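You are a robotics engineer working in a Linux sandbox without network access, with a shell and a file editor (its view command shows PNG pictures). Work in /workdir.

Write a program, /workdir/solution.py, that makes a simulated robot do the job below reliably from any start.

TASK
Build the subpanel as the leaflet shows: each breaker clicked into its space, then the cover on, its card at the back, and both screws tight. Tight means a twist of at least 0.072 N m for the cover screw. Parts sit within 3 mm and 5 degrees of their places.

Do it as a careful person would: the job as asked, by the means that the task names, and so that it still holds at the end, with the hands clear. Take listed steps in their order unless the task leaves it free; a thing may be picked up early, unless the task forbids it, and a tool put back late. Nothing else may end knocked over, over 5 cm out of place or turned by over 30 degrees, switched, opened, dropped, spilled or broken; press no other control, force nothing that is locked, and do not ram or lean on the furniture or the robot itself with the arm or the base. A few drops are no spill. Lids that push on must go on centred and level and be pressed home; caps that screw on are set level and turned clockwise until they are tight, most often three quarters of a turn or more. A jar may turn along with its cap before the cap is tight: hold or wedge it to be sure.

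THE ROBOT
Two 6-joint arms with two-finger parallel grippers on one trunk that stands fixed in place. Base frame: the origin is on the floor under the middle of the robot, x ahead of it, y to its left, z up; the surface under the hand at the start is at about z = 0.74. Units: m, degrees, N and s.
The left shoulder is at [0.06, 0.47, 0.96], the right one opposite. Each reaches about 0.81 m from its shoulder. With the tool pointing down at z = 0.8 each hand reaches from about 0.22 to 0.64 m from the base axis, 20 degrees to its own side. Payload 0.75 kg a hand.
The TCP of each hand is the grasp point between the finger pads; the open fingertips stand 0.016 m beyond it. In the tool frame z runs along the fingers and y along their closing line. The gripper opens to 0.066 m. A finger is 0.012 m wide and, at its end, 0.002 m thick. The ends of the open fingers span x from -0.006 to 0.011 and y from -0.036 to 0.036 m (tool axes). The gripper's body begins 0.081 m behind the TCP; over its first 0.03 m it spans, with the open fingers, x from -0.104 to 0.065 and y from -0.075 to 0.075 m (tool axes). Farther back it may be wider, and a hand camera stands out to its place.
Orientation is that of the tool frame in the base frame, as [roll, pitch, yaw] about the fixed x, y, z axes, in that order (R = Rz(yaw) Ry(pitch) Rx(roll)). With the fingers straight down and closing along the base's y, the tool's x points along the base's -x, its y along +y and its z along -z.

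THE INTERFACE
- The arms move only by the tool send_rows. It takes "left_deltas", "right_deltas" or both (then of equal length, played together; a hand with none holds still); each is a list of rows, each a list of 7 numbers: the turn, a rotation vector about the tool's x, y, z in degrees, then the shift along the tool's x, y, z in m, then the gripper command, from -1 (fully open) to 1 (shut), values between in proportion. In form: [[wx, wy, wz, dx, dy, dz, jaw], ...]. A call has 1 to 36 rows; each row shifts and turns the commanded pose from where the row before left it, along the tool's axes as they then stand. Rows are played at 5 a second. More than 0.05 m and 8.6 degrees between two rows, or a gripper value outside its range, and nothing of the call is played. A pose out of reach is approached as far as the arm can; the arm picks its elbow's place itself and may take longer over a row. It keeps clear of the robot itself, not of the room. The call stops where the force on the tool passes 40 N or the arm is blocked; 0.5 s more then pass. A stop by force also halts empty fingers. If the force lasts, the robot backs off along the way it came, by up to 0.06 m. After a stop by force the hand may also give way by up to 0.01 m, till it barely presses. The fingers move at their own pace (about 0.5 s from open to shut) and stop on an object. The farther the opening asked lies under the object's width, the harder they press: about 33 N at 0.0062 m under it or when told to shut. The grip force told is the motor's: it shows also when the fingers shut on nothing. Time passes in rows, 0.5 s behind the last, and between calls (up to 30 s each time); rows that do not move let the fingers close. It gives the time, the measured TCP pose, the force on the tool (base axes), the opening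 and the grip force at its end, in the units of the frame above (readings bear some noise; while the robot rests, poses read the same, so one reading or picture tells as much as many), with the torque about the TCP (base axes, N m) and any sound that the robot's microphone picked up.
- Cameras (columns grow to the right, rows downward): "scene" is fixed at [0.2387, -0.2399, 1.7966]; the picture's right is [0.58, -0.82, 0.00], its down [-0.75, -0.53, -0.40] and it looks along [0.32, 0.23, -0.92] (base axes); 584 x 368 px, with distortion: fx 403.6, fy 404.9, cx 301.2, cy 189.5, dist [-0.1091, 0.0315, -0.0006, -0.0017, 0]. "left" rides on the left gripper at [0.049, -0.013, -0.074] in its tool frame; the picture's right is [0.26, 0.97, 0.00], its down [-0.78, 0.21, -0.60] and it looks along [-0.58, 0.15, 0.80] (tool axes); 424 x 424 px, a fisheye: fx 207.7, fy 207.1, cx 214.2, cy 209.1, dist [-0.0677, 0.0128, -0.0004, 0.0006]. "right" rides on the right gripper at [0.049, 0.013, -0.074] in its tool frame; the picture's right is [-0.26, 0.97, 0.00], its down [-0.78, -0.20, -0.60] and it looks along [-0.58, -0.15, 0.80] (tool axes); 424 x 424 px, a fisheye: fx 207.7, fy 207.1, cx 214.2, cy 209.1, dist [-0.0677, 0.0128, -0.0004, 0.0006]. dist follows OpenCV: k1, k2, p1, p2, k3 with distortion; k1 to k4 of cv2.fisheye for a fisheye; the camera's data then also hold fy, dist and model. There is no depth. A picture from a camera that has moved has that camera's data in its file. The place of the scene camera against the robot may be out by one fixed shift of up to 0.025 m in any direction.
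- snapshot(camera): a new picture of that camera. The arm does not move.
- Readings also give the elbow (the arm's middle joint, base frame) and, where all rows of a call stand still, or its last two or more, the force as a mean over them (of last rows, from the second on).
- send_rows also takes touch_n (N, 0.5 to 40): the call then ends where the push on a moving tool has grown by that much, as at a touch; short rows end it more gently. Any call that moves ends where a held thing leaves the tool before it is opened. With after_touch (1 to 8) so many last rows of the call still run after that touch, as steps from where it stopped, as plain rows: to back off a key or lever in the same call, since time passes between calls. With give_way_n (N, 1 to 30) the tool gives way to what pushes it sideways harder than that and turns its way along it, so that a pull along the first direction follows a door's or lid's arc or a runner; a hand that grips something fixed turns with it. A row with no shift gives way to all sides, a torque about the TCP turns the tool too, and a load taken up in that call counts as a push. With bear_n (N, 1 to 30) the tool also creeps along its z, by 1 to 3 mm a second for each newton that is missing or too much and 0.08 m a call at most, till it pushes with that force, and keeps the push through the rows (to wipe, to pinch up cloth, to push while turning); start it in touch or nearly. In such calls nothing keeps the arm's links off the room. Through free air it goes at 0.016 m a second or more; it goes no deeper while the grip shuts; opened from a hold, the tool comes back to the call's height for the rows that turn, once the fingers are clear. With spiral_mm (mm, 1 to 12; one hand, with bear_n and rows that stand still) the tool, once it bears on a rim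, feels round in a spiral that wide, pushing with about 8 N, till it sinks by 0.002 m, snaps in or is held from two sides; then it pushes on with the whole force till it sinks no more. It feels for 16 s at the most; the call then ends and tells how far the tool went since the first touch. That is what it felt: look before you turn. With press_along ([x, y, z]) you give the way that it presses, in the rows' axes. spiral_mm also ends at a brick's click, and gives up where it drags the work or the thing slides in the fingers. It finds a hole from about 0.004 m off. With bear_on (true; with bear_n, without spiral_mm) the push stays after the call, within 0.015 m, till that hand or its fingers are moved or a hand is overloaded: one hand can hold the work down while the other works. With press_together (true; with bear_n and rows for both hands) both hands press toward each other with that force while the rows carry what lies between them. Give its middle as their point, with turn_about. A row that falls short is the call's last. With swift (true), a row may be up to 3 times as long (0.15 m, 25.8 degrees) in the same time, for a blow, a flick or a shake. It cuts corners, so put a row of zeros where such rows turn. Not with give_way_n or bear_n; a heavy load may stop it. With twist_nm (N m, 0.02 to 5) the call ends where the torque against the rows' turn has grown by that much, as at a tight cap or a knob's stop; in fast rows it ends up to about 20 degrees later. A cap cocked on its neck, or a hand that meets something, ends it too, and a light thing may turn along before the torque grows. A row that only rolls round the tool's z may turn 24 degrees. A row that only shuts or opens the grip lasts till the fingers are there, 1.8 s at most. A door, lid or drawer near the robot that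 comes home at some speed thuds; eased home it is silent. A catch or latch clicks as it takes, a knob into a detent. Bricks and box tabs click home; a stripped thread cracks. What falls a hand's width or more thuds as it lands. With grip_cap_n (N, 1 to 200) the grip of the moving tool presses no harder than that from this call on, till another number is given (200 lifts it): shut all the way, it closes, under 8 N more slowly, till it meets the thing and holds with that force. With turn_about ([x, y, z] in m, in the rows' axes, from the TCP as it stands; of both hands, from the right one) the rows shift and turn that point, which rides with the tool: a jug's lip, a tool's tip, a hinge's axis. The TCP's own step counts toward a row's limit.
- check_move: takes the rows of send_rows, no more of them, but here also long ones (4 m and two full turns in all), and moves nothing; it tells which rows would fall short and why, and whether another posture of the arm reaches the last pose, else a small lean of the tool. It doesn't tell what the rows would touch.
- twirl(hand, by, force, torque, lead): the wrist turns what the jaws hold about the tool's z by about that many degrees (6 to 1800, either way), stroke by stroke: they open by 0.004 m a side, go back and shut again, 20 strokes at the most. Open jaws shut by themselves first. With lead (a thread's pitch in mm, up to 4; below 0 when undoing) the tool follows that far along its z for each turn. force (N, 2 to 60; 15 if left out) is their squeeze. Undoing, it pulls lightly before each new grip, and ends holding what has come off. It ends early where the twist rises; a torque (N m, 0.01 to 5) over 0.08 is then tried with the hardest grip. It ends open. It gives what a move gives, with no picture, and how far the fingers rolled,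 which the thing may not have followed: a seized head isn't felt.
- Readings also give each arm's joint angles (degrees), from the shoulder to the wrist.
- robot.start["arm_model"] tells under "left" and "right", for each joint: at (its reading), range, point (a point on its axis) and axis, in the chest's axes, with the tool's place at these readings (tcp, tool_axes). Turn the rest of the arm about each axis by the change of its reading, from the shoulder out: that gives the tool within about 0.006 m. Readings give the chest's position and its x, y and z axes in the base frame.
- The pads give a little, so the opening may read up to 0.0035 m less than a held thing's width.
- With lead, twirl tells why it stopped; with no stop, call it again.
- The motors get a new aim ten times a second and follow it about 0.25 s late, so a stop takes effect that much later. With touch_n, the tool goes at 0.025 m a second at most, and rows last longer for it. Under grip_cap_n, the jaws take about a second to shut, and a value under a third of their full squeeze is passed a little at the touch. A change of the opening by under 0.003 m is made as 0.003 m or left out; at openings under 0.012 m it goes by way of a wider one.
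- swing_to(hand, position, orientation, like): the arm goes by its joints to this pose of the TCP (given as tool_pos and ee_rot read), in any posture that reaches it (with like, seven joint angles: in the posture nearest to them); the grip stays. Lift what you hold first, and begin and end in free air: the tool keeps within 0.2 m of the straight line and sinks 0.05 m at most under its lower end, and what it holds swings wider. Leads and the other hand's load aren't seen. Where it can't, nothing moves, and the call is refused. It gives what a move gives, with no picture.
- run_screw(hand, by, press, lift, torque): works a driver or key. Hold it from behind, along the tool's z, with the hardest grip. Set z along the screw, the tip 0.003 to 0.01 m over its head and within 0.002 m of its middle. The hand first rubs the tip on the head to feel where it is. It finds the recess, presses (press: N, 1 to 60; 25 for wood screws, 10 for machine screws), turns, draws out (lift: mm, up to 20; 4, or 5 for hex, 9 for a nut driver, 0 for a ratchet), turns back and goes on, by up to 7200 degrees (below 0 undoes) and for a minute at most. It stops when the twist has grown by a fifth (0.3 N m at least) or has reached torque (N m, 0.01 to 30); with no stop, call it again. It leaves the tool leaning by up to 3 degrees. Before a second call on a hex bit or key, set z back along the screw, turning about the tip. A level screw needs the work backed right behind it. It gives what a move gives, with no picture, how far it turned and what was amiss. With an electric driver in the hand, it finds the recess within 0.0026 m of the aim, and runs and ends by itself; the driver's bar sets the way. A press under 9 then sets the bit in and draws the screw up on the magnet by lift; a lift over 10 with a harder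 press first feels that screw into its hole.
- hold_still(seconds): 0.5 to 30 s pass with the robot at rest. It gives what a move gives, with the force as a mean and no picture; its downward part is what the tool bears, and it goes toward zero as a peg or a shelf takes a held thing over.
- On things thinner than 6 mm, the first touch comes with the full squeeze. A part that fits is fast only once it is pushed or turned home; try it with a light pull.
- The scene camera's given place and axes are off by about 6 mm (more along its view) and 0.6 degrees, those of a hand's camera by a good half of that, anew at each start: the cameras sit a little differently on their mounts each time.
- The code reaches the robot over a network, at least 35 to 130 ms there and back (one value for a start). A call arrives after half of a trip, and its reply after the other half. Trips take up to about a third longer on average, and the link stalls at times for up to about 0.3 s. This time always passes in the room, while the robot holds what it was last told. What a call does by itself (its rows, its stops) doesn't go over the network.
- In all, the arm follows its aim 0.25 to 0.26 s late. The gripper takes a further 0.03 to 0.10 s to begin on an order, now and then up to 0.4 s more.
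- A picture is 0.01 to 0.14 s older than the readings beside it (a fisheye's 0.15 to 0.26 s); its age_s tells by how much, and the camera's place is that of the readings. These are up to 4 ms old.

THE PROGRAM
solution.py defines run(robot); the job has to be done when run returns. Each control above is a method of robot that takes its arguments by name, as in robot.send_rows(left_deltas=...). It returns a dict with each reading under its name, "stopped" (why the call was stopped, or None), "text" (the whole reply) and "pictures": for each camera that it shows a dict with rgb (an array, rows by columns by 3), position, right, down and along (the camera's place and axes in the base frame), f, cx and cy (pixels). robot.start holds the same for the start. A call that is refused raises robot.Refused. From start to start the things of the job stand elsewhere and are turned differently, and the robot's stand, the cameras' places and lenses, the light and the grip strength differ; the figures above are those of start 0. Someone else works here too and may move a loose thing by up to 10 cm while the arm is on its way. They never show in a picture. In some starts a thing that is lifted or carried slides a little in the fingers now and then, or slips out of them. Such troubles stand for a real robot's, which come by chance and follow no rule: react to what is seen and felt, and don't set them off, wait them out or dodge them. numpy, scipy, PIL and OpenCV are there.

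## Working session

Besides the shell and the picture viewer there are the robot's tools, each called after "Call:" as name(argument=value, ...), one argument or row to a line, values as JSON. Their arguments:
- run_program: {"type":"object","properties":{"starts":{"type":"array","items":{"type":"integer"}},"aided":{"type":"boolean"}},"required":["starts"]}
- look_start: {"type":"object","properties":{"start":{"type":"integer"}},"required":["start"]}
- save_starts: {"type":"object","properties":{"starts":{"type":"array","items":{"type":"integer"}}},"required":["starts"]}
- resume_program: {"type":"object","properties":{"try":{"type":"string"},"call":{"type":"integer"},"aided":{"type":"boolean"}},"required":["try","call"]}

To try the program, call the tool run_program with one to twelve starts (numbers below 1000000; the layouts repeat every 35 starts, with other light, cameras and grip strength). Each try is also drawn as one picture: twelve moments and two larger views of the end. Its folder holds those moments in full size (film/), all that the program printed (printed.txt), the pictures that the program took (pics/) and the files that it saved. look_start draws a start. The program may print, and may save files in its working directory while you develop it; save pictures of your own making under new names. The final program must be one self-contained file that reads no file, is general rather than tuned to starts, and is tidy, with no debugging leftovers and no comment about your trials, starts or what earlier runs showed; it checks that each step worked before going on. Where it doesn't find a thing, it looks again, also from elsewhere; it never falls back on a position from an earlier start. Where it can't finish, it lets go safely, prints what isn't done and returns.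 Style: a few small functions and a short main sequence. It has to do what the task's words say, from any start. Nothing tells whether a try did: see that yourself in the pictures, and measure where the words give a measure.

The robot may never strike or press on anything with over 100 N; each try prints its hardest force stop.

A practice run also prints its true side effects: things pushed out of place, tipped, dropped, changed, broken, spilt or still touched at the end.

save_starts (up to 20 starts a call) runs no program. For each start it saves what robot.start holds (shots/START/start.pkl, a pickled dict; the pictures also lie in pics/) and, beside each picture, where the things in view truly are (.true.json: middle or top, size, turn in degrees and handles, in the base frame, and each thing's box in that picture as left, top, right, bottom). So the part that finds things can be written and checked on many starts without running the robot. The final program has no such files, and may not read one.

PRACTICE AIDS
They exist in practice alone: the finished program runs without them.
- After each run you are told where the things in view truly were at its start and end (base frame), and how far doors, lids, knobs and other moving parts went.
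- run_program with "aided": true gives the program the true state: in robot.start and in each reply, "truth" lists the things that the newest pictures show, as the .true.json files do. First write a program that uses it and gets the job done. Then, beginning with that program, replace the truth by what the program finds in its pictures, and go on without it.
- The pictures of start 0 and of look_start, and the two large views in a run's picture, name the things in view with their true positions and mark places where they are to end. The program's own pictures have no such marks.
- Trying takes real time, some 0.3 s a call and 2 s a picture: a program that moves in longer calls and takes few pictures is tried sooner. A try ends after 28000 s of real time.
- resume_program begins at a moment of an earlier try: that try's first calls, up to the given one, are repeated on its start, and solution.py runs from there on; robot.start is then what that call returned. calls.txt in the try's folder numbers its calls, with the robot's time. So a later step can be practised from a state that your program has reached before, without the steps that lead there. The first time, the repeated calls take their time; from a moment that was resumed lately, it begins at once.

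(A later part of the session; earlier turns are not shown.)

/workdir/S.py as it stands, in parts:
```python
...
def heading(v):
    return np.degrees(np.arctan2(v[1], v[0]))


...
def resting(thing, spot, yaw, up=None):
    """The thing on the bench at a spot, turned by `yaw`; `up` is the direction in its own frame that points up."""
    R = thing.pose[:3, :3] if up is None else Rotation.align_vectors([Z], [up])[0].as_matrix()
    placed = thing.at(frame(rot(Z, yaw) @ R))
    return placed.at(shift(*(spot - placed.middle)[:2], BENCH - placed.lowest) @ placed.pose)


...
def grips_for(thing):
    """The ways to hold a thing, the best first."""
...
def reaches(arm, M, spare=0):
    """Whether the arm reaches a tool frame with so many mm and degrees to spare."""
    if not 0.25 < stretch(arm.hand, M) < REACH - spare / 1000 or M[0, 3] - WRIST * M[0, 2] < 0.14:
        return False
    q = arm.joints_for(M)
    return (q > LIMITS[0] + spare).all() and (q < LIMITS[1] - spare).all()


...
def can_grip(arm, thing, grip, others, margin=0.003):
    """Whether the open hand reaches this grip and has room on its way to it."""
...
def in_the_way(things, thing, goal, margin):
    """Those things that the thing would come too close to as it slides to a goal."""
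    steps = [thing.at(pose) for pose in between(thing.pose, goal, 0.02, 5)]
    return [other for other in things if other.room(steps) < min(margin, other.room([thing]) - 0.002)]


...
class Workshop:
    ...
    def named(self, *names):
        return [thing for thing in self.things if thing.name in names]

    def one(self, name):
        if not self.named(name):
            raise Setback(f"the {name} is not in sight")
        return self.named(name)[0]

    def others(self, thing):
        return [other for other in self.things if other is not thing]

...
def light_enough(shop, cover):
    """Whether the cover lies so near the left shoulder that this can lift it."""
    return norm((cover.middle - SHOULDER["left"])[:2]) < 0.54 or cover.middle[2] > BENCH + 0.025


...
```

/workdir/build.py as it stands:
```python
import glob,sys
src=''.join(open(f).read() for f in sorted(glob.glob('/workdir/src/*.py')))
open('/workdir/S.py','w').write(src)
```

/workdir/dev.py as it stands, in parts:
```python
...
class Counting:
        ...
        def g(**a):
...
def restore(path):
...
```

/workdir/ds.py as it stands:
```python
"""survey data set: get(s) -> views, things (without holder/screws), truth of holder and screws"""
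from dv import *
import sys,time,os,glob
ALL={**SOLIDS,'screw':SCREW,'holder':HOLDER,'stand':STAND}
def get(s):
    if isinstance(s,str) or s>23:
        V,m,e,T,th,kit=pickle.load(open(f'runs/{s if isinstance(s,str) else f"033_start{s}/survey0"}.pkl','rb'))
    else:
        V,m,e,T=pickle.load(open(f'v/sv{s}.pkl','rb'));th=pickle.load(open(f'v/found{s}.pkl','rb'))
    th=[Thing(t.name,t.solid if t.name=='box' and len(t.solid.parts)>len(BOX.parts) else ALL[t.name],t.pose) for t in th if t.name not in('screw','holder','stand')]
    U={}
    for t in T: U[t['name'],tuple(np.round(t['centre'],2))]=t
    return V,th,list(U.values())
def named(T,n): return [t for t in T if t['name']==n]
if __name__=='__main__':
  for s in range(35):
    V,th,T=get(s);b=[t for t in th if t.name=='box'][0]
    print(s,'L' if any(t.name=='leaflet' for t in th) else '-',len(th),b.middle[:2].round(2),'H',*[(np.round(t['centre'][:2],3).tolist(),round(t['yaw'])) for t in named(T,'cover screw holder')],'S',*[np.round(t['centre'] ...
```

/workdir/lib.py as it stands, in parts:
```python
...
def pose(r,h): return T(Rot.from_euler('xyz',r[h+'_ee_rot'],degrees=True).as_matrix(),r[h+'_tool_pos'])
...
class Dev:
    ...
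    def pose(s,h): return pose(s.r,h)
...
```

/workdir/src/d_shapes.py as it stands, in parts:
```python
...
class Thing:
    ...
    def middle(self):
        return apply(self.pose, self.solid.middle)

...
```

```bash
cd /workdir && grep -H "shoved" runs/04[68]_*/log.txt runs/051_*/log.txt | cut -c1-220; echo; grep -H "SETBACK" runs/051_*/log.txt | cut -c1-160; cat ed.py; cat ll.sh
```

```text
runs/046_start35/log.txt:[901 1767s] shoved cover [-0.0869  0.0233] [ -9.9154   3.288  -11.6879   0.7813   2.1814  -0.0735] [ 7.9 -2.1 -2.2]
runs/046_start36/log.txt:[491 1033s] shoved red [-0.   -0.09] [-1.8081 -3.898  -2.2914 -0.5721  0.4678 -0.3212] [ 3.4  3.7 -1.2]
runs/046_start36/log.txt:[606 1293s] shoved red [-0.   -0.09] [-1.3689 -1.0448 -2.9354 -0.6909  0.6518 -0.2441] [ 3.7  4.5 -2. ]
runs/046_start36/log.txt:[721 1553s] shoved red [-0.   -0.09] [-1.8269 -2.2654 -3.196  -0.3407  0.4542 -0.3397] [ 2.6  4.7 -2.1]
runs/046_start36/log.txt:[836 1816s] shoved red [-0.   -0.09] [-0.9192 -2.7436 -3.2271 -0.7358  0.7943 -0.1133] [ 3.6  4.9 -2.4]
runs/046_start36/log.txt:[950 2072s] shoved red [-0.   -0.09] [-1.7443 -3.5093 -3.7376 -0.5997  0.8288 -0.0936] [ 3.8  5.3 -2. ]
runs/046_start36/log.txt:[1064 2332s] shoved red [-0.   -0.09] [-2.174  -3.0534 -3.8731 -0.9153  0.4662 -0.24  ] [ 3.2  5.3 -2.5]
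runs/046_start36/log.txt:[1287 2832s] shoved red [-0.   -0.09] [-1.0496 -2.4992 -5.0341 -0.8259  0.6368 -0.0603] [ 4.   4.6 -1.8]
runs/046_start36/log.txt:[1421 3123s] shoved red [-0.   -0.09] [-4.0021 -2.2058 -5.1124 -0.887   0.8922 -0.291 ] [ 4.   5.1 -2.5]
runs/046_start36/log.txt:[1535 3377s] shoved red [-0.   -0.09] [-1.223  -1.5498 -5.3917 -0.6102  0.6239  0.2392] [ 3.2  5.1 -2.8]
runs/046_start36/log.txt:[1649 3632s] shoved red [-0.   -0.09] [-3.0441 -2.3587 -6.0388 -0.7312  0.3711 -0.2629] [ 3.5  4.3 -2.9]
runs/046_start36/log.txt:[1763 3888s] shoved red [-0.   -0.09] [-2.2653 -1.7839 -5.0583 -0.6317  0.7427 -0.3227] [ 3.5  3.6 -2. ]
runs/046_start36/log.txt:[1986 4382s] shoved red [-0.   -0.09] [-3.3646 -0.2525 -4.2515 -0.4993  0.7643 -0.2159] [ 3.4  5.1 -2.4]
runs/046_start36/log.txt:[2100 4637s] shoved red [-0.   -0.09] [-2.0752 -1.8716 -5.7459 -0.6448  0.5353 -0.1137] [ 3.9  5.  -3.6]
runs/046_start36/log.txt:[2214 4895s] shoved red [-0.   -0.09] [-0.8668 -0.7555 -4.8658 -0.6567  0.5323  0.0774] [ 3.8  4.6 -2.8]
runs/046_start36/log.txt:[2330 5155s] shoved red [-0.   -0.09] [ -2.0443  -1.8427 -11.3361  -1.0096   1.1083   0.0941] [ 3.4  4.7 -2. ]
runs/046_start36/log.txt:[2444 5409s] shoved red [-0.   -0.09] [-2.7783 -1.5837 -9.4367 -0.9704  0.9643 -0.0323] [ 3.3  4.1 -2. ]
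runs/046_start36/log.txt:[2558 5662s] shoved red [-0.   -0.09] [-0.4845 -1.4593 -5.6685 -0.6011  0.617  -0.1658] [ 4.5  4.  -1.9]
runs/046_start36/log.txt:[2800 6185s] shoved red [-0.   -0.09] [-4.0613 -1.8822 -4.7523 -0.6323  0.7419 -0.1432] [ 4.2  4.3 -3. ]
runs/046_start36/log.txt:[2917 6448s] shoved red [-0.   -0.09] [-0.4798  0.8227 -8.3851 -1.0765  0.7882 -0.019 ] [ 4.1  4.  -1.8]
runs/046_start36/log.txt:[3031 6701s] shoved red [-0.   -0.09] [ 0.1003  2.1013 -4.6243 -0.4293  0.4991 -0.2169] [ 3.4  3.4 -1.8]
runs/046_start36/log.txt:[3145 6956s] shoved red [-0.   -0.09] [-0.7514 -0.9515 -5.1534 -0.6336  0.9596 -0.1125] [ 3.   5.6 -2.1]
runs/046_start36/log.txt:[3267 7234s] shoved red [-0.   -0.09] [-2.4436  0.3243 -5.0674 -0.3726  0.5833 -0.3323] [ 3.4  3.9 -2.1]
runs/046_start39/log.txt:[795 1644s] shoved yellow [ 0.0233 -0.0869] [-4.5013  3.4189 -5.3437  0.8868 -0.0035 -0.446 ] [-6.  10.5  2.6]
runs/046_start39/log.txt:[1430 3032s] shoved red [-0.0869 -0.0233] [-2.826  -0.8006 -2.5261 -0.2525  0.2519  0.2187] [ 3.4  3.4 -1.7]
runs/046_start39/log.txt:[1545 3278s] shoved red [-0.0433 -0.025 ] [-0.3734  0.0685  0.7117  0.2056 -0.0515  0.0675] [ 4.1  5.7 -1.1]
runs/046_start39/log.txt:[1660 3530s] shoved red [-0.0354 -0.0354] [-0.9172 -0.3789 -3.0996 -0.1203  0.3886 -0.0949] [ 2.5  5.  -2.3]
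runs/046_start39/log.txt:[1776 3796s] shoved red [-0.   -0.09] [-4.7648 -3.0931 -5.1389 -0.4704  1.0954  0.0748] [ 4.9  4.  -2.2]
runs/046_start39/log.txt:[1904 4091s] shoved red [-0.0483 -0.0129] [-2.0688 -0.8696 -2.5396 -0.5147  0.3854  0.1128] [ 4.1  3.6 -3. ]
runs/046_start39/log.txt:[2020 4355s] shoved red [-0.0636 -0.0636] [-1.9348 -2.3968 -4.0967 -0.7275  0.6609 -0.1757] [ 3.5  3.  -1.2]
runs/046_start39/log.txt:[2268 4918s] shoved red [-0.0433 -0.025 ] [-2.5223 -1.8583 -2.5309 -0.5001  0.4469 -0.3047] [ 4.1  4.5 -2.4]
runs/046_start39/log.txt:[2400 5220s] shoved red [-0.0433 -0.025 ] [ 1.0193 -2.5223 -2.4876 -0.2205 -0.106  -0.2539] [ 5.   4.1 -0.6]
runs/046_start39/log.txt:[2520 5490s] shoved red [-0.   -0.09] [-5.9844 -2.0785 -3.8432 -0.579   0.8339 -0.0691] [ 4.8  3.8 -2.2]
runs/046_start39/log.txt:[2640 5762s] shoved red [-0.   -0.09] [-4.6124 -1.7236 -3.032  -0.7763  0.774  -0.014 ] [ 4.1  3.6 -2.3]
runs/046_start39/log.txt:[2760 6030s] shoved red [-0.   -0.09] [-5.908  -0.9412 -4.4234 -0.3792  1.0307 -0.1572] [ 3.6  2.6 -2.6]
runs/046_start39/log.txt:[2880 6301s] shoved red [-0.   -0.09] [-3.6374 -0.5587 -3.0916 -0.4982  0.7639 -0.2452] [ 4.9  3.3 -1.3]
runs/046_start39/log.txt:[3116 6832s] shoved red [-0.0636 -0.0636] [-0.5044 -3.0846 -3.9319 -0.7298  0.7931 -0.4039] [ 3.9  2.4 -2.5]
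runs/046_start39/log.txt:[3237 7109s] shoved red [-0.   -0.09] [-3.9375 -4.2011 -3.3659 -0.5399  0.7384 -0.4299] [ 4.5  2.2 -2.4]
runs/046_start39/log.txt:[3358 7384s] shoved red [-0.   -0.09] [-2.5896 -2.5046 -3.8618 -0.6859  0.8902 -0.1308] [ 3.4  3.4 -2.1]
runs/046_start39/log.txt:[3479 7661s] shoved red [-0.   -0.09] [-2.4893 -1.822  -4.8982 -0.7932  1.0604 -0.1468] [ 3.8  3.  -2.3]
runs/046_start39/log.txt:[3599 7935s] shoved red [-0.   -0.09] [-5.9337 -2.4998 -2.4993 -0.7569  0.7783 -0.1854] [ 2.9  2.3 -3. ]
runs/046_start39/log.txt:[3720 8210s] shoved red [-0.   -0.09] [-4.4673 -1.2152 -4.2034 -0.7601  0.9192 -0.1882] [ 3.7  2.4 -2.3]
runs/046_start39/log.txt:[3955 8735s] shoved red [-0.   -0.09] [-1.9428 -3.0604 -4.7721 -0.6386  1.095  -0.1505] [ 4.1  3.3 -2. ]
runs/046_start39/log.txt:[4076 9012s] shoved red [-0.0636 -0.0636] [-1.5564  0.2073 -2.0249 -0.5766  0.409  -0.2575] [ 2.4  3.6 -1.7]
runs/046_start39/log.txt:[4198 9291s] shoved red [-0.   -0.09] [-2.8518  0.8399 -2.458  -0.4634  0.9584  0.0259] [ 3.8  3.2 -2.9]
runs/046_start39/log.txt:[4319 9567s] shoved red [-0.0636 -0.0636] [-1.7309 -1.496  -3.2849 -0.0907  0.3531  0.1431] [ 4.3  4.4 -2.1]
runs/046_start39/log.txt:[4439 9835s] shoved red [-0.0636 -0.0636] [-1.9281  0.2928 -1.0572  0.0054  0.427  -0.174 ] [ 3.7  4.3 -2.2]
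runs/046_start39/log.txt:[4560 10112s] shoved red [-0.   -0.09] [-2.2527 -0.9378 -3.1106 -0.6648  0.8848 -0.2341] [ 3.3  2.9 -3.1]
runs/046_start42/log.txt:[618 1199s] shoved red [-0.045  -0.0779] [-1.6484 -2.8013 -4.6841 -0.7598  0.6804  0.1593] [ 3.6  4.6 -2. ]
runs/046_start43/log.txt:[427 843s] shoved blue [-0.025  -0.0433] [-1.785  -3.5158 -2.4356 -0.537   0.3541  0.0958] [ 3.3  4.2 -2.8]
runs/046_start43/log.txt:[566 1155s] shoved blue [0.0433 0.025 ] [-3.4645 -5.4537 -5.1849 -0.6962  0.7981 -0.0077] [-3.4 -4.8  0.8]
runs/046_start43/log.txt:[686 1416s] shoved blue [ 0.0354 -0.0354] [-3.5405 -4.3172 -4.2277 -0.6899  0.6376 -0.2992] [1.7 1.2 1.5]
runs/046_start43/log.txt:[807 1680s] shoved blue [-0.025  -0.0433] [-0.5909 -5.9812 -4.0748 -0.5844  0.2779 -0.1486] [ 2.9  4.4 -2.3]
runs/046_start43/log.txt:[947 1995s] shoved blue [0.0483 0.0129] [-3.4739 -6.4434 -4.2391 -0.9416  0.7652 -0.4275] [-3.1 -3.1  0.5]
runs/046_start43/log.txt:[1068 2264s] shoved blue [0.0483 0.0129] [-3.3824 -5.9522 -5.7195 -1.2454  0.8436  0.1323] [-4.2 -2.9  1.4]
runs/046_start43/log.txt:[1321 2826s] shoved blue [0.0433 0.025 ] [-1.6001 -5.5619 -4.0363 -0.9704  0.5424 -0.0616] [-4.1 -4.   0.6]
runs/046_start43/log.txt:[1452 3114s] shoved blue [0.0483 0.0129] [-3.0461 -4.7645 -3.6072 -0.8224  0.5786 -0.1062] [-3.3 -3.2  1. ]
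runs/046_start43/log.txt:[1575 3377s] shoved blue [0.0483 0.0129] [-1.7364 -4.7322 -4.2881 -0.7367  0.525   0.0544] [-3.4 -3.7  1.1]
runs/046_start43/log.txt:[1697 3642s] shoved blue [-0.025  -0.0433] [ 0.6727 -1.2582 -0.7057  0.0491 -0.5938  0.4513] [ 4.8  9.7 -3.8]
runs/046_start43/log.txt:[1820 3910s] shoved blue [0.0483 0.0129] [-4.3527 -5.2582 -5.9643 -1.1453  0.4465 -0.1438] [-3.3 -3.6  1. ]
runs/046_start43/log.txt:[2071 4472s] shoved blue [0.0483 0.0129] [-3.1734 -7.1292 -5.9369 -1.1898  0.9309 -0.1806] [-4.3 -3.6  1.3]
runs/046_start43/log.txt:[2422 5242s] shoved blue [0.0483 0.0129] [-1.8117 -4.9317 -3.8549 -0.7686  0.6615 -0.1993] [-3.6 -4.4 -0.7]
runs/046_start43/log.txt:[2544 5507s] shoved blue [0.0483 0.0129] [-2.5344 -5.4948 -4.0182 -1.0067  0.4743 -0.0438] [-4.8 -4.7  1.3]
runs/046_start43/log.txt:[2676 5794s] shoved blue [0.0483 0.0129] [-0.8778 -4.1867 -5.1215 -0.8723  0.5022 -0.4553] [-4.1 -4.1  1.5]
runs/046_start43/log.txt:[2927 6360s] shoved blue [0.0483 0.0129] [-0.617  -3.8521 -3.9037 -1.0244  0.2595 -0.1325] [-4.  -3.4  1. ]
runs/046_start43/log.txt:[3047 6622s] shoved blue [0.0483 0.0129] [-2.5976 -3.2961 -4.4802 -1.0763  0.179   0.0545] [-4.3 -4.   1.1]
runs/046_start43/log.txt:[3167 6884s] shoved blue [0.0433 0.025 ] [-0.2111 -3.4365 -2.5658 -0.8574  0.0251  0.0779] [-3.8 -4.8  0.5]
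runs/046_start43/log.txt:[3516 7645s] shoved blue [0.045  0.0779] [-0.463  -5.95   -5.6639 -1.063  -0.014   0.3301] [-4.9 -3.5  1.2]
runs/046_start43/log.txt:[3655 7960s] shoved blue [0.0354 0.0354] [-1.7826 -5.9995 -5.0674 -1.2036  0.5586 -0.0131] [-4.2 -5.   1.1]
runs/046_start43/log.txt:[3776 8223s] shoved blue [0.0483 0.0129] [-4.0674 -3.9528 -5.7575 -1.0778  0.7367  0.1093] [-4.2 -4.2  0.8]
runs/046_start43/log.txt:[3897 8482s] shoved blue [-0.025  -0.0433] [-0.9088 -2.8143 -1.599  -0.4372 -0.0498  0.0773] [ 3.   7.5 -1.6]
runs/046_start43/log.txt:[4032 8771s] shoved blue [0.0483 0.0129] [-2.2051 -4.7841 -5.2024 -1.0797  0.1784 -0.5458] [-3.4 -3.7  1.1]
runs/046_start46/log.txt:[1677 3512s] shoved driver [0.   0.09] [-2.0355  4.1841 -6.2768  0.7263  0.3522 -0.0915] [ 6.7 -4.9 -2.3]
runs/046_start46/log.txt:[1760 3690s] shoved driver [0.   0.09] [-1.3157  3.9268 -6.3022  0.7325  0.698  -0.1773] [ 7.1 -3.1 -2.2]
runs/046_start46/log.txt:[1844 3870s] shoved driver [0.   0.09] [ 0.5587  3.6497 -4.4218  0.7674  0.8264 -0.0429] [ 7.1 -4.5 -2.4]
runs/046_start46/log.txt:[1927 4048s] shoved driver [0.   0.09] [-3.3426  6.2228 -4.964   0.8663  0.6826 -0.26  ] [ 6.4 -5.2 -3.2]
runs/046_start46/log.txt:[2088 4392s] shoved driver [0.   0.09] [-0.8823  5.8772 -6.4898  0.8628  0.6818  0.0572] [ 7.  -5.6 -3.9]
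runs/046_start46/log.txt:[2171 4570s] shoved driver [0.   0.09] [-3.1024  5.6135 -6.1571  0.7499  0.4902 -0.1113] [ 6.3 -5.  -2.9]
runs/046_start46/log.txt:[2254 4748s] shoved driver [0.   0.09] [-3.1721  4.756  -5.62    0.3947  0.4693 -0.0451] [ 7.  -4.8 -3.2]
runs/046_start46/log.txt:[2337 4922s] shoved driver [0.   0.09] [ 0.3161  3.2913 -5.5198  0.5643  0.2348 -0.0045] [ 6.7 -4.3 -3. ]
runs/046_start46/log.txt:[2499 5258s] shoved driver [0.   0.09] [ 0.7807  4.8366 -3.9254  0.7348  0.6967  0.0353] [ 7.4 -6.  -2.9]
runs/046_start46/log.txt:[2582 5436s] shoved driver [0.   0.09] [-0.5678  3.8009 -5.1482  0.7271  0.3504 -0.0137] [ 6.7 -5.2 -2.7]
runs/046_start46/log.txt:[2665 5613s] shoved driver [0.   0.09] [-0.2683  4.3599 -3.9835  0.5657  0.2347 -0.0139] [ 6.5 -4.7 -2.6]
runs/046_start46/log.txt:[2748 5792s] shoved driver [0.   0.09] [-1.4671  5.6392 -5.1976  0.8809  0.1237  0.1509] [ 6.7 -4.9 -3.3]
runs/046_start46/log.txt:[2910 6131s] shoved driver [0.   0.09] [-1.9036  7.4904 -7.661   0.9107  0.9562  0.1172] [ 6.5 -5.  -3.9]
runs/046_start46/log.txt:[2993 6307s] shoved driver [0.   0.09] [ 0.0485  4.5831 -4.6441  0.6762  0.4299 -0.0788] [ 6.5 -5.2 -4. ]
runs/046_start46/log.txt:[3077 6484s] shoved driver [0.   0.09] [-3.831   7.11   -7.4174  1.0427  0.9327  0.175 ] [ 6.6 -5.9 -2.9]
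runs/046_start46/log.txt:[3160 6662s] shoved driver [0.   0.09] [-1.9821  5.9647 -5.3983  1.0514  0.5858 -0.049 ] [ 7.  -5.2 -2.9]
runs/046_start55/log.txt:[234 465s] shoved green [-0.09  0.  ] [ 0.058  -2.2319 -0.8165 -0.5879  0.3095 -0.1888] [7.3 2.1 0. ]
runs/048_start70/log.txt:[922 1782s] shoved cover [-0.0869  0.0233] [ -7.0046   2.8837 -10.9833   0.6029   1.9525   0.4344] [ 7.1 -3.5 -2. ]
runs/048_start72/log.txt:[1199 2474s] shoved red [-0.0779 -0.045 ] [-0.7598 -1.3684 -0.1383 -0.0202 -0.1655  0.2942] [ 4.9  4.9 -2.8]
runs/048_start72/log.txt:[1314 2717s] shoved red [-0.0869 -0.0233] [-0.5245 -2.946  -3.3174 -0.5432 -0.1444 -0.083 ] [ 5.1  3.5 -1.9]
runs/048_start72/log.txt:[1428 2957s] shoved red [-0.0354 -0.0354] [-1.5819 -3.5124 -3.5627 -0.563   0.1243 -0.2101] [ 4.3  4.5 -2.7]
runs/048_start72/log.txt:[1674 3501s] shoved red [-0.0354 -0.0354] [ 0.8945 -1.0148 -2.1276 -0.3469  0.2088 -0.3287] [ 4.5  3.9 -1.6]
runs/048_start72/log.txt:[1795 3769s] shoved red [-0.0354 -0.0354] [-0.0775 -0.1464 -2.5365 -0.1467  0.4119 -0.0292] [ 4.   4.9 -2.6]
runs/048_start72/log.txt:[1913 4030s] shoved red [-0.0354 -0.0354] [ 1.8235  1.6095 -1.8814 -0.1838 -0.1959 -0.1973] [ 3.9  4.2 -2.4]
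runs/048_start72/log.txt:[2035 4297s] shoved red [-0.0354 -0.0354] [ 0.6378  0.939  -2.3508 -0.6276  0.2044 -0.0721] [ 4.   3.9 -2.4]
runs/048_start72/log.txt:[2171 4599s] shoved red [-0.0354 -0.0354] [ 0.3486 -0.012  -3.3605 -0.2129  0.2033 -0.1625] [ 3.7  4.3 -2.8]
runs/048_start79/log.txt:[1080 2063s] shoved cover [-0.0869  0.0233] [ -8.0202  -0.6126 -12.6793   0.2266   2.3756   0.0602] [ 6.2 -1.8 -3.1]
runs/048_start84/log.txt:[510 971s] shoved cover [-0.0869  0.0233] [-4.0095  2.3248 -3.9939 -0.2407  0.3627  0.6349] [ 8.1 -2.6  0.7]
runs/048_start87/log.txt:[646 1276s] shoved cover [-0.0869 -0.0233] [-2.3051  5.9434 -1.1667  0.887   0.5804  0.2974] [ 8.3 -2.   2.6]
runs/051_start100/log.txt:[261 514s] shoved cover [-0.0869  0.0233] [-3.3082  1.5258 -1.8064  0.2513  0.8062  0.4567] [ 7.5  -1.75  2.58]
runs/051_start38/log.txt:[246 524s] shoved cover [-0.0869  0.0233] [ -3.0023   6.4177 -10.7119   0.7217   1.2987   0.6457] [ 7.88 -4.5  -1.98]
runs/051_start38/log.txt:[353 756s] shoved cover [-0.0869  0.0233] [ -3.3839   5.2142 -10.024    0.5373   1.2405   0.7423] [ 7.55 -4.43 -2.02]
runs/051_start38/log.txt:[459 979s] shoved cover [-0.0869  0.0233] [ -6.0636   3.2325 -10.6198   0.1629   1.1218   0.7408] [ 6.07 -3.68 -2.85]
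runs/051_start38/log.txt:[565 1201s] shoved cover [-0.0869  0.0233] [-5.0471  5.6157 -9.8641  0.1946  1.2194  1.0924] [ 6.67 -4.23 -3.12]
runs/051_start38/log.txt:[673 1437s] shoved cover [-0.0869  0.0233] [ -3.971    6.1276 -10.1418   0.2099   1.0125   0.717 ] [ 6.73 -4.23 -3.  ]
runs/051_start38/log.txt:[876 1866s] shoved cover [-0.0869  0.0233] [ -3.7023   4.082  -10.3866   0.4244   1.1584   0.7072] [ 7.73 -4.3  -2.41]
runs/051_start38/log.txt:[981 2092s] shoved cover [-0.0869  0.0233] [ -5.1456   1.7431 -10.6758   0.276    0.9757   0.5957] [ 6.88 -4.41 -3.81]
runs/051_start38/log.txt:[1086 2321s] shoved cover [-0.0869  0.0233] [ -3.4611   1.4718 -10.0581   0.2781   0.5245   0.8499] [ 7.28 -4.16 -3.09]
runs/051_start49/log.txt:[200 429s] shoved cover [-0.0869  0.0233] [-2.3008  1.7927 -4.2595 -0.0951  0.7094  0.6289] [ 8.   -3.09  0.28]
runs/051_start55/log.txt:[211 407s] shoved cover [-0.0869  0.0233] [-5.5706  2.5508 -9.7434  0.7903  1.3839 -0.2924] [ 6.98 -2.65 -2.63]
runs/051_start79/log.txt:[297 610s] shoved cover [-0.0779  0.045 ] [-4.3961 -2.3343 -1.5859  0.0385  1.269  -0.1009] [ 8.57 -2.06  2.04]
runs/051_start85/log.txt:[206 436s] shoved cover [-0.0869  0.0233] [ -3.9287   4.5181 -11.1832   1.0685   1.4863   0.1094] [ 8.15 -3.7  -1.24]
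runs/051_start85/log.txt:[311 667s] shoved cover [-0.0869  0.0233] [ -3.3117   1.3977 -10.5813   0.2489   1.266    0.5042] [ 6.44 -5.21 -2.85]
runs/051_start85/log.txt:[416 898s] shoved cover [-0.0869  0.0233] [ -5.3359   2.9286 -10.6581   0.7719   1.5213   0.535 ] [ 5.94 -5.42 -2.55]
runs/051_start85/log.txt:[535 1148s] shoved cover [-0.0869  0.0233] [ -7.4548   4.133  -11.1022   1.0478   1.5006   0.0598] [ 6.73 -3.1  -2.8 ]
runs/051_start87/log.txt:[327 712s] shoved cover [-0.0869  0.0233] [-3.0304  2.682  -1.2766  0.0495  0.2772 -0.0488] [ 8.5  -3.16  2.42]
runs/051_start91/log.txt:[192 385s] shoved cover [-0.0869  0.0233] [-3.5048  0.437  -1.1993 -0.0264  0.6843 -0.1823] [ 6.7  -2.5   1.75]

runs/051_start100/log.txt:[1010 2223s] SETBACK the screwdriver's point is not seen
runs/051_start38/log.txt:[772 1646s] SETBACK the cover cannot be taken
runs/051_start49/log.txt:[420 864s] SETBACK the screw is not where it was
runs/051_start49/log.txt:[712 1565s] SETBACK the screw is not in the fingers
runs/051_start54/log.txt:[428 936s] SETBACK the screw is not in the fingers
runs/051_start54/log.txt:[557 1222s] SETBACK the right arm was stopped on its way
runs/051_start54/log.txt:[888 2009s] SETBACK the screw is not in its hole
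runs/051_start54/log.txt:[1007 2284s] SETBACK the right arm was stopped on its way
runs/051_start55/log.txt:[461 916s] SETBACK the screw is not in the fingers
runs/051_start79/log.txt:[106 232s] SETBACK the red is not where it was
runs/051_start80/log.txt:[104 214s] SETBACK the red is not where it was
runs/051_start85/log.txt:[634 1356s] SETBACK the cover cannot be taken
runs/051_start87/log.txt:[144 322s] SETBACK something is in the left hand's way
runs/051_start87/log.txt:[471 999s] SETBACK the cover cannot be taken
runs/051_start91/log.txt:[337 666s] SETBACK the cover is not in the fingers
runs/051_start99/log.txt:[216 447s] SETBACK the cover is not where it was
runs/051_start99/log.txt:[969 2158s] SETBACK the screwdriver's point is not seen
def sub(f,a,b,c=1):
    f='/workdir/src/'+f if '/' not in f and f[1]=='_' else f
    s=open(f).read(); assert s.count(a)>=1,(f,a); assert c==0 or s.count(a)==1,(f,a,s.count(a)); open(f,'w').write(s.replace(a,b))
def span(f,a,b,new):
    """replace from a up to (not including) b; b=None: to the end"""
    f='/workdir/src/'+f; s=open(f).read(); i=s.index(a); j=len(s) if b is None else s.index(b,i+1); open(f,'w').write(s[:i]+new+s[j:])
#!/bin/bash
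# ll.sh RUN excludepattern n : compact tail of a log
sed -E 's/ truth [a-z ]+/ T/; s/ +/ /g; s/\[ /[/g; s/ [0-9]+s\]/]/; s/; the commanded pose.*//; s/surveyed.*/surveyed/; s/send_rows stopped in//' runs/$1/log.txt | grep -v -E "$2" | cut -c1-200 | tail -$3
```

```bash
cd /workdir && sed -n '/^def cover_parts/,/^$/p;/COVER = /,+3p' src/d_shapes.py | head -40; grep -n "cover" src/d_shapes.py | head; cat t_dry.py | head -30; ls runs/048_start70/*.pkl; for r in 048_start70 048_start79 046_start35 048_start84; do grep -A4 "shoved cover" runs/$r/log.txt | grep -o "('cover'[^)]*)" | head -1;  grep "surveyed" runs/$r/log.txt | head -1 | grep -o "('cover'[^)]*)" ; done
```

```text
COVER = Solid([block("steel", (23 * s, 83.2 * s), 138.4, (9.6, SHEET)) for s in (1, -1)]
              + [block("steel", 24, (102.2 * s, 138.4 * s), (9.6, SHEET)) for s in (1, -1)]
              + [block("steel", (81.5 * s, 83.2 * s), 138.4, (0, 9.6)) for s in (1, -1)]
              + [block("steel", 83.2, (136.7 * s, 138.4 * s), (0, 9.6)) for s in (1, -1)]
100:SOLIDS = {"box": BOX, "cover": COVER, "driver": DRIVER, "leaflet": LEAFLET, "screw": SCREW,
105:    """Where in the box a screw's hole meets the cover's face."""
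import dev,S,sys
from dev import *
from ds import get,named
shop0=dev.restore('046_start53/cp_in-1')
ev=[];E=np.load('v/errors.npy')
def take(shop,arm,t,g): 
    M=t.pose@g.frame;ev.append(f"{np.degrees(np.arcsin(abs(M[:3,1]@t.pose[:3,2]))):.0f}");return g
def put(shop,arm,t,g,p): t.pose=p.pose
S.take,S.put=take,put
S.shove=lambda *a: False
rng=np.random.default_rng(0)
for s in map(int,sys.argv[1:]):
    V,th,T=get(s);h=named(T,'cover screw holder')[0]
    base=[t for t in shop0.things if t.name in('box','driver','stand')]+[t for t in th if t.name=='leaflet']
    base.append(Thing('holder',HOLDER,frame(rot(Z,h['yaw']+90),[*h['centre'][:2],BENCH])))
    c=max((np.array(t['centre']) for t in named(T,'cover screw')),key=lambda c:norm(c[:2]-SHOULDER['right'][:2]))
    for k in range(8):
        res=[]
        for yaw in range(0,360,30):
            shop0.right.error[:6]=E[rng.integers(len(E))]
            sc=resting(Thing('screw',SCREW,frame(rot(Y,82))),c+rng.normal(0,.003,3),yaw)
            shop0.things=[t.at(t.pose) for t in base]+[sc];ev.clear()
            try: S.fetch_screw(shop0);res.append('+'.join(ev) or '-')
            except Setback: res.append('X')
        print(s,*res,flush=True)
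runs/048_start70/cp_0.pkl
runs/048_start70/cp_1.pkl
runs/048_start70/cp_2.pkl
runs/048_start70/cp_3.pkl
runs/048_start70/cp_4.pkl
runs/048_start70/cp_5.pkl
runs/048_start70/cp_6.pkl
runs/048_start70/cp_7.pkl
runs/048_start70/cp_8.pkl
runs/048_start70/cp_in-1.pkl
runs/048_start70/cp_in1.pkl
runs/048_start70/survey0.pkl
runs/048_start70/survey1.pkl
runs/048_start70/survey2.pkl
runs/048_start70/survey3.pkl
runs/048_start70/survey4.pkl
runs/048_start70/survey5.pkl
('cover', array([0.713, 0.26 , 0.756])
('cover', array([0.718, 0.279, 0.755])
('cover', array([0.713, 0.259, 0.756])
('cover', array([0.724, 0.267, 0.756])
```

```bash
cd /workdir && sed -n '/^COVER = /,/^[A-Z]* = Solid/p' src/d_shapes.py | head -12; for r in 048_start70 048_start79 046_start35 048_start84 048_start87; do echo $r; grep -B3 -A12 "shoved cover" runs/$r/log.txt | sed -E "s/surveyed.*(\('cover'[^)]*\)).*/surveyed \1/" | cut -c1-170 | grep -v "inspect" | head -12; done
cat > t_cov.py <<'E'
import dev,S,sys
from dev import *
for r in sys.argv[1:]:
    shop=dev.restore(r+'/cp_6');c=shop.one('cover');others=shop.others(c);arm=shop.left
    print(r,c.middle,heading(c.pose[:3,0]),light_enough(shop,c),[(t.name,t.middle[:2].round(2)) for t in shop.named('driver','screw','holder','leaflet')])
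    print(' grips',[int(can_grip(arm,c,g,others)) for g in grips_for(c)], 'reach',[int(reaches(arm,c.pose@g.frame)) for g in grips_for(c)])
    for spot in ((0.47, 0.28), (0.5, 0.36), (0.45, 0.22), (0.54, 0.3)):
        goal=resting(c,np.r_[spot,0],0);print('  ',spot,[t.name for t in in_the_way(others,c,goal.pose,.01)],sum(can_grip(arm,goal,g,others,.01) and can_grip(arm,c,g,others) for g in grips_for(c)))
E
export OMP_NUM_THREADS=1; python3 build.py; python3 t_cov.py 048_start70 048_start79 046_start35 048_start84 048_start87
```

```text
COVER = Solid([block("steel", (23 * s, 83.2 * s), 138.4, (9.6, SHEET)) for s in (1, -1)]
              + [block("steel", 24, (102.2 * s, 138.4 * s), (9.6, SHEET)) for s in (1, -1)]
              + [block("steel", (81.5 * s, 83.2 * s), 138.4, (0, 9.6)) for s in (1, -1)]
              + [block("steel", 83.2, (136.7 * s, 138.4 * s), (0, 9.6)) for s in (1, -1)]
              + [block("white", (29.9, 66.3), 102.2, (10, SHEET + 0.2)),
                 block("orange", (-66.3, -36.8), (-110, -50.4), (10, SHEET + 0.2)),
                 block("dark", (-54.9, -44.3), 21, (SHEET, 31.5))]
              + [block("dark", 3, (BOSS * s - 3, BOSS * s + 3), (10, SHEET + 0.1)) for s in (1, -1)], 4)
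SCREW = Solid([rod("metal", 2, (0, 18.5)), rod("metal", 4.3, (18.5, 22))], 1)
048_start70
[910 1756s] press 15.0 [ 4.1  5.  19.3] [-0.3 -0.3  0.7  0.2 -0.2 -0. ]
[914 1760s] confirm red 0.4871 [-1.2  0.3  1.8  0.4  1.   0.4] v113 truth single breaker [-1.8 -3.4 -1.5] tilt 0
[914 1760s] CHECKPOINT 6
[922 1782s] shoved cover [-0.0869  0.0233] [ -7.0046   2.8837 -10.9833   0.6029   1.9525   0.4344] [ 7.1 -3.5 -2. ]
[1020 1979s] surveyed ('cover', array([0.688, 0.259, 0.756])
[1024 1992s] confirm cover 0.6921 [-0.2  0.3 -0.8  0.   0.   0. ] v120 truth panel cover [ 1.3 -7.7  1.1] tilt 0
[1031 2002s] drag lead [-0.0003 -0.0005  0.    ] [ 9.5 -3.4 -4.4]
[1032 2002s] confirm cover 0.5481 [ 1.6  0.2  0.4 -0.1 -0.2 -0.2] v121 truth panel cover [ 1.3 -7.5 -0.1] tilt 0
[1033 2005s] drag lead [ 0.0008 -0.0001  0.    ] [ 5.4 -1.2 -4.7]
[1034 2005s] confirm cover 0.5368 [ 1.1 -0.8  0.3 -0.1 -0.2 -0.2] v122 truth panel cover [ 0.5 -6.6  0.9] tilt 0
048_start79
[1070 2038s] press 10.0 [ 2.  -0.1 17.9] [-0.2 -0.9  1.5 -0.1  0.   0.3]
[1074 2044s] confirm red 0.5158 [-2.4  0.2  3.3  0.6  1.8  1.1] v154 truth single breaker [ 1.6 -1.6 -3.2] tilt 0
[1074 2044s] CHECKPOINT 6
[1080 2063s] shoved cover [-0.0869  0.0233] [ -8.0202  -0.6126 -12.6793   0.2266   2.3756   0.0602] [ 6.2 -1.8 -3.1]
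[1178 2262s] surveyed ('cover', array([0.691, 0.289, 0.755])
[1183 2277s] confirm cover 0.6007 [-0.1 -0.6 -0.6 -0.2  0.1 -0.1] v161 truth panel cover [ 3.1 -1.8  1.5] tilt 0
[1189 2287s] drag lead [ 0.0005 -0.0011  0.    ] [ 6.2 -3.8 -5.3]
[1190 2287s] confirm cover 0.6721 [ 2.4 -0.6 -0.7 -0.2  0.4 -0. ] v162 truth panel cover [ 3.4 -0.8  1. ] tilt 0
[1191 2289s] drag lead [-0.0005 -0.0002  0.    ] [ 5.2 -2.  -6.7]
[1192 2289s] confirm cover 0.7027 [ 1.6  0.3 -0.7 -0.2  0.4  0.2] v163 truth panel cover [ 2.9 -0.3  1.9] tilt 0
046_start35
[891 1742s] press 10.0 [ 2.5 -0.9 12.2] [ 0.7 -0.   1.1  0.2 -0.1 -0.2]
[895 1748s] confirm red 0.5269 [-1.   0.4  2.9  0.3  0.9 -0.1] v118 truth single breaker [-1.1 -2.5 -2.8] tilt 0
[895 1748s] CHECKPOINT 6
[901 1767s] shoved cover [-0.0869  0.0233] [ -9.9154   3.288  -11.6879   0.7813   2.1814  -0.0735] [ 7.9 -2.1 -2.2]
[999 1966s] surveyed ('cover', array([0.69 , 0.26 , 0.755])
[1003 1978s] confirm cover 0.7839 [ 0.1  0.2 -0.2 -0.   0.   0. ] v125 truth panel cover [ 0.7 -6.5  0.8] tilt 0
[1008 1987s] drag lead [-0.0007 -0.0018  0.    ] [ 8.3 -1.9 -4.3]
[1009 1987s] confirm cover 0.7278 [ 1.3 -0.2  0.2 -0.  -0.1  0.1] v126 truth panel cover [ 1.5 -6.8  1.1] tilt 0
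[1010 1990s] drag lead [ 0.001  -0.0018  0.    ] [ 6.4 -2.2 -5.5]
[1011 1990s] confirm cover 0.7003 [ 1.3 -0.6  0.1 -0.1 -0.1  0. ] v127 truth panel cover [ 1.5 -6.   1.1] tilt 0
048_start84
[500 947s] press 14.0 [ 3.5  0.  19.1] [-0.  -0.2  1.6  0.2 -0.1  0.2]
[504 952s] confirm red 0.5255 [-0.8 -0.4  1.  -0.4  0.9  0.5] v86 truth single breaker [ 7.4  2.  -1. ] tilt 0
[504 952s] CHECKPOINT 6
[510 971s] shoved cover [-0.0869  0.0233] [-4.0095  2.3248 -3.9939 -0.2407  0.3627  0.6349] [ 8.1 -2.6  0.7]
[599 1145s] search [32112. 31277. 30985. 30792. 27964. 27878.]
[599 1145s] search [32081. 31717. 30987. 28602. 28496. 27020.]
[599 1145s] search [31633. 31215. 28253. 28100. 27838. 26959.]
[599 1145s] hunt driver 0.2682  v87 truth panel screwdriver [6.2 4.3 3.8] tilt 0
[599 1145s] hunt driver 0.2682  v88 truth panel screwdriver [6.2 4.3 3.8] tilt 0
[599 1145s] hunt driver 0.2682  v89 truth panel screwdriver [6.2 4.3 3.8] tilt 0
[618 1197s] search [28376. 28289. 28053. 27913. 27664. 27508.]
[618 1197s] search [29077. 28591. 28197. 28163. 28235. 28139.]
048_start87
[640 1256s] surveyed ('cover', array([0.799, 0.26 , 0.755])
[646 1276s] shoved cover [-0.0869 -0.0233] [-2.3051  5.9434 -1.1667  0.887   0.5804  0.2974] [ 8.3 -2.   2.6]
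[744 1486s] surveyed ('cover', array([0.714, 0.241, 0.755])
[748 1497s] confirm cover 0.5708 [ 2.5 -0.3 -0.9  0.1 -0.  -0.2] v105 truth panel cover [ 0.9 -7.2  1.9] tilt 0
[752 1505s] drag lead [ 0.0002 -0.0005  0.    ] [ 7.5 -3.7 -4.9]
[753 1505s] confirm cover 0.744 [ 2.   1.3 -0.6  0.2  0.1 -0.4] v106 truth panel cover [ 0.1 -5.2  0.8] tilt 0
[754 1508s] drag lead [-0.0001  0.0004  0.    ] [ 5.  -2.2 -5.5]
[755 1508s] confirm cover 0.6987 [ 1.  -0.5 -0.4  0.1  0.1 -0. ] v107 truth panel cover [ 0.2 -4.   0.7] tilt 0
048_start70 [0.7131 0.2602 0.7557] -16.905801951497924 False [('leaflet', array([ 0.88, -0.14])), ('driver', array([ 0.3 , -0.58])), ('holder', array([ 0.66, -0.42])), ('screw', array([ 0.61, -0.34])), ('screw', array([ 0.75, -0.44]))]
 grips [0, 0, 0, 0, 0, 0, 0, 0, 0, 0, 0, 0, 0, 0, 0, 0, 0, 0, 1, 0, 0, 0, 0, 0, 0, 0, 0, 0, 0, 0, 0, 0] reach [0, 0, 0, 0, 0, 0, 0, 0, 0, 0, 0, 0, 0, 0, 0, 0, 0, 0, 1, 0, 0, 0, 0, 0, 0, 0, 0, 0, 0, 0, 0, 0]
   (0.47, 0.28) [] 0
   (0.5, 0.36) [] 0
   (0.45, 0.22) [] 0
   (0.54, 0.3) [] 0
048_start79 [0.7179 0.2792 0.7548] -166.24110527354998 False [('leaflet', array([ 0.8 , -0.27])), ('driver', array([ 0.26, -0.58])), ('holder', array([ 0.6 , -0.43])), ('screw', array([ 0.62, -0.54])), ('screw', array([ 0.5, -0.3]))]
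 grips [0, 0, 0, 0, 0, 0, 0, 0, 0, 0, 0, 0, 0, 0, 0, 0, 0, 0, 0, 0, 0, 0, 0, 0, 0, 0, 0, 0, 0, 0, 0, 0] reach [0, 0, 0, 0, 0, 0, 0, 0, 0, 0, 0, 0, 0, 0, 0, 0, 0, 0, 0, 0, 0, 0, 0, 0, 0, 0, 0, 0, 0, 0, 0, 0]
   (0.47, 0.28) [] 0
   (0.5, 0.36) [] 0
   (0.45, 0.22) [] 0
   (0.54, 0.3) [] 0
046_start35 [0.7131 0.259  0.7558] -16.89453771491489 False [('leaflet', array([ 0.88, -0.14])), ('driver', array([ 0.3 , -0.58])), ('holder', array([ 0.65, -0.42])), ('screw', array([ 0.75, -0.44])), ('screw', array([ 0.61, -0.34]))]
 grips [0, 0, 0, 0, 0, 0, 0, 0, 0, 0, 0, 0, 0, 0, 0, 0, 0, 0, 1, 0, 0, 0, 0, 0, 0, 0, 0, 0, 0, 0, 0, 0] reach [0, 0, 0, 0, 0, 0, 0, 0, 0, 0, 0, 0, 0, 0, 0, 0, 0, 0, 1, 0, 0, 0, 0, 0, 0, 0, 0, 0, 0, 0, 0, 0]
   (0.47, 0.28) [] 0
   (0.5, 0.36) [] 0
   (0.45, 0.22) [] 0
   (0.54, 0.3) [] 0
048_start84 [0.7241 0.2671 0.756 ] -150.03332594770515 False [('leaflet', array([ 0.85, -0.17])), ('driver', array([ 0.26, -0.58])), ('holder', array([ 0.64, -0.43])), ('screw', array([ 0.56, -0.4 ])), ('screw', array([ 0.53, -0.44]))]
 grips [0, 0, 0, 0, 0, 0, 0, 0, 0, 0, 0, 0, 0, 0, 0, 0, 0, 0, 0, 0, 0, 0, 0, 0, 0, 0, 0, 0, 0, 0, 0, 0] reach [0, 0, 0, 0, 0, 0, 0, 0, 0, 0, 0, 0, 0, 0, 0, 0, 0, 0, 0, 0, 0, 0, 0, 0, 0, 0, 0, 0, 0, 0, 0, 0]
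   (0.47, 0.28) [] 0
   (0.5, 0.36) [] 0
   (0.45, 0.22) [] 0
   (0.54, 0.3) [] 0
048_start87 [0.711  0.2527 0.7549] 79.76710316595181 False [('driver', array([ 0.28, -0.57])), ('holder', array([ 0.6 , -0.38])), ('screw', array([ 0.51, -0.36])), ('screw', array([ 0.47, -0.46]))]
 grips [0, 0, 0, 0, 0, 0, 0, 0, 0, 0, 1, 1, 0, 0, 0, 0, 0, 0, 0, 0, 0, 0, 0, 0, 0, 0, 0, 0, 0, 0, 0, 0] reach [0, 0, 0, 0, 0, 0, 0, 0, 0, 0, 1, 1, 0, 0, 0, 0, 0, 0, 0, 0, 0, 0, 0, 0, 0, 0, 0, 0, 0, 0, 0, 0]
   (0.47, 0.28) [] 2
   (0.5, 0.36) [] 0
   (0.45, 0.22) [] 2
   (0.54, 0.3) [] 0
```

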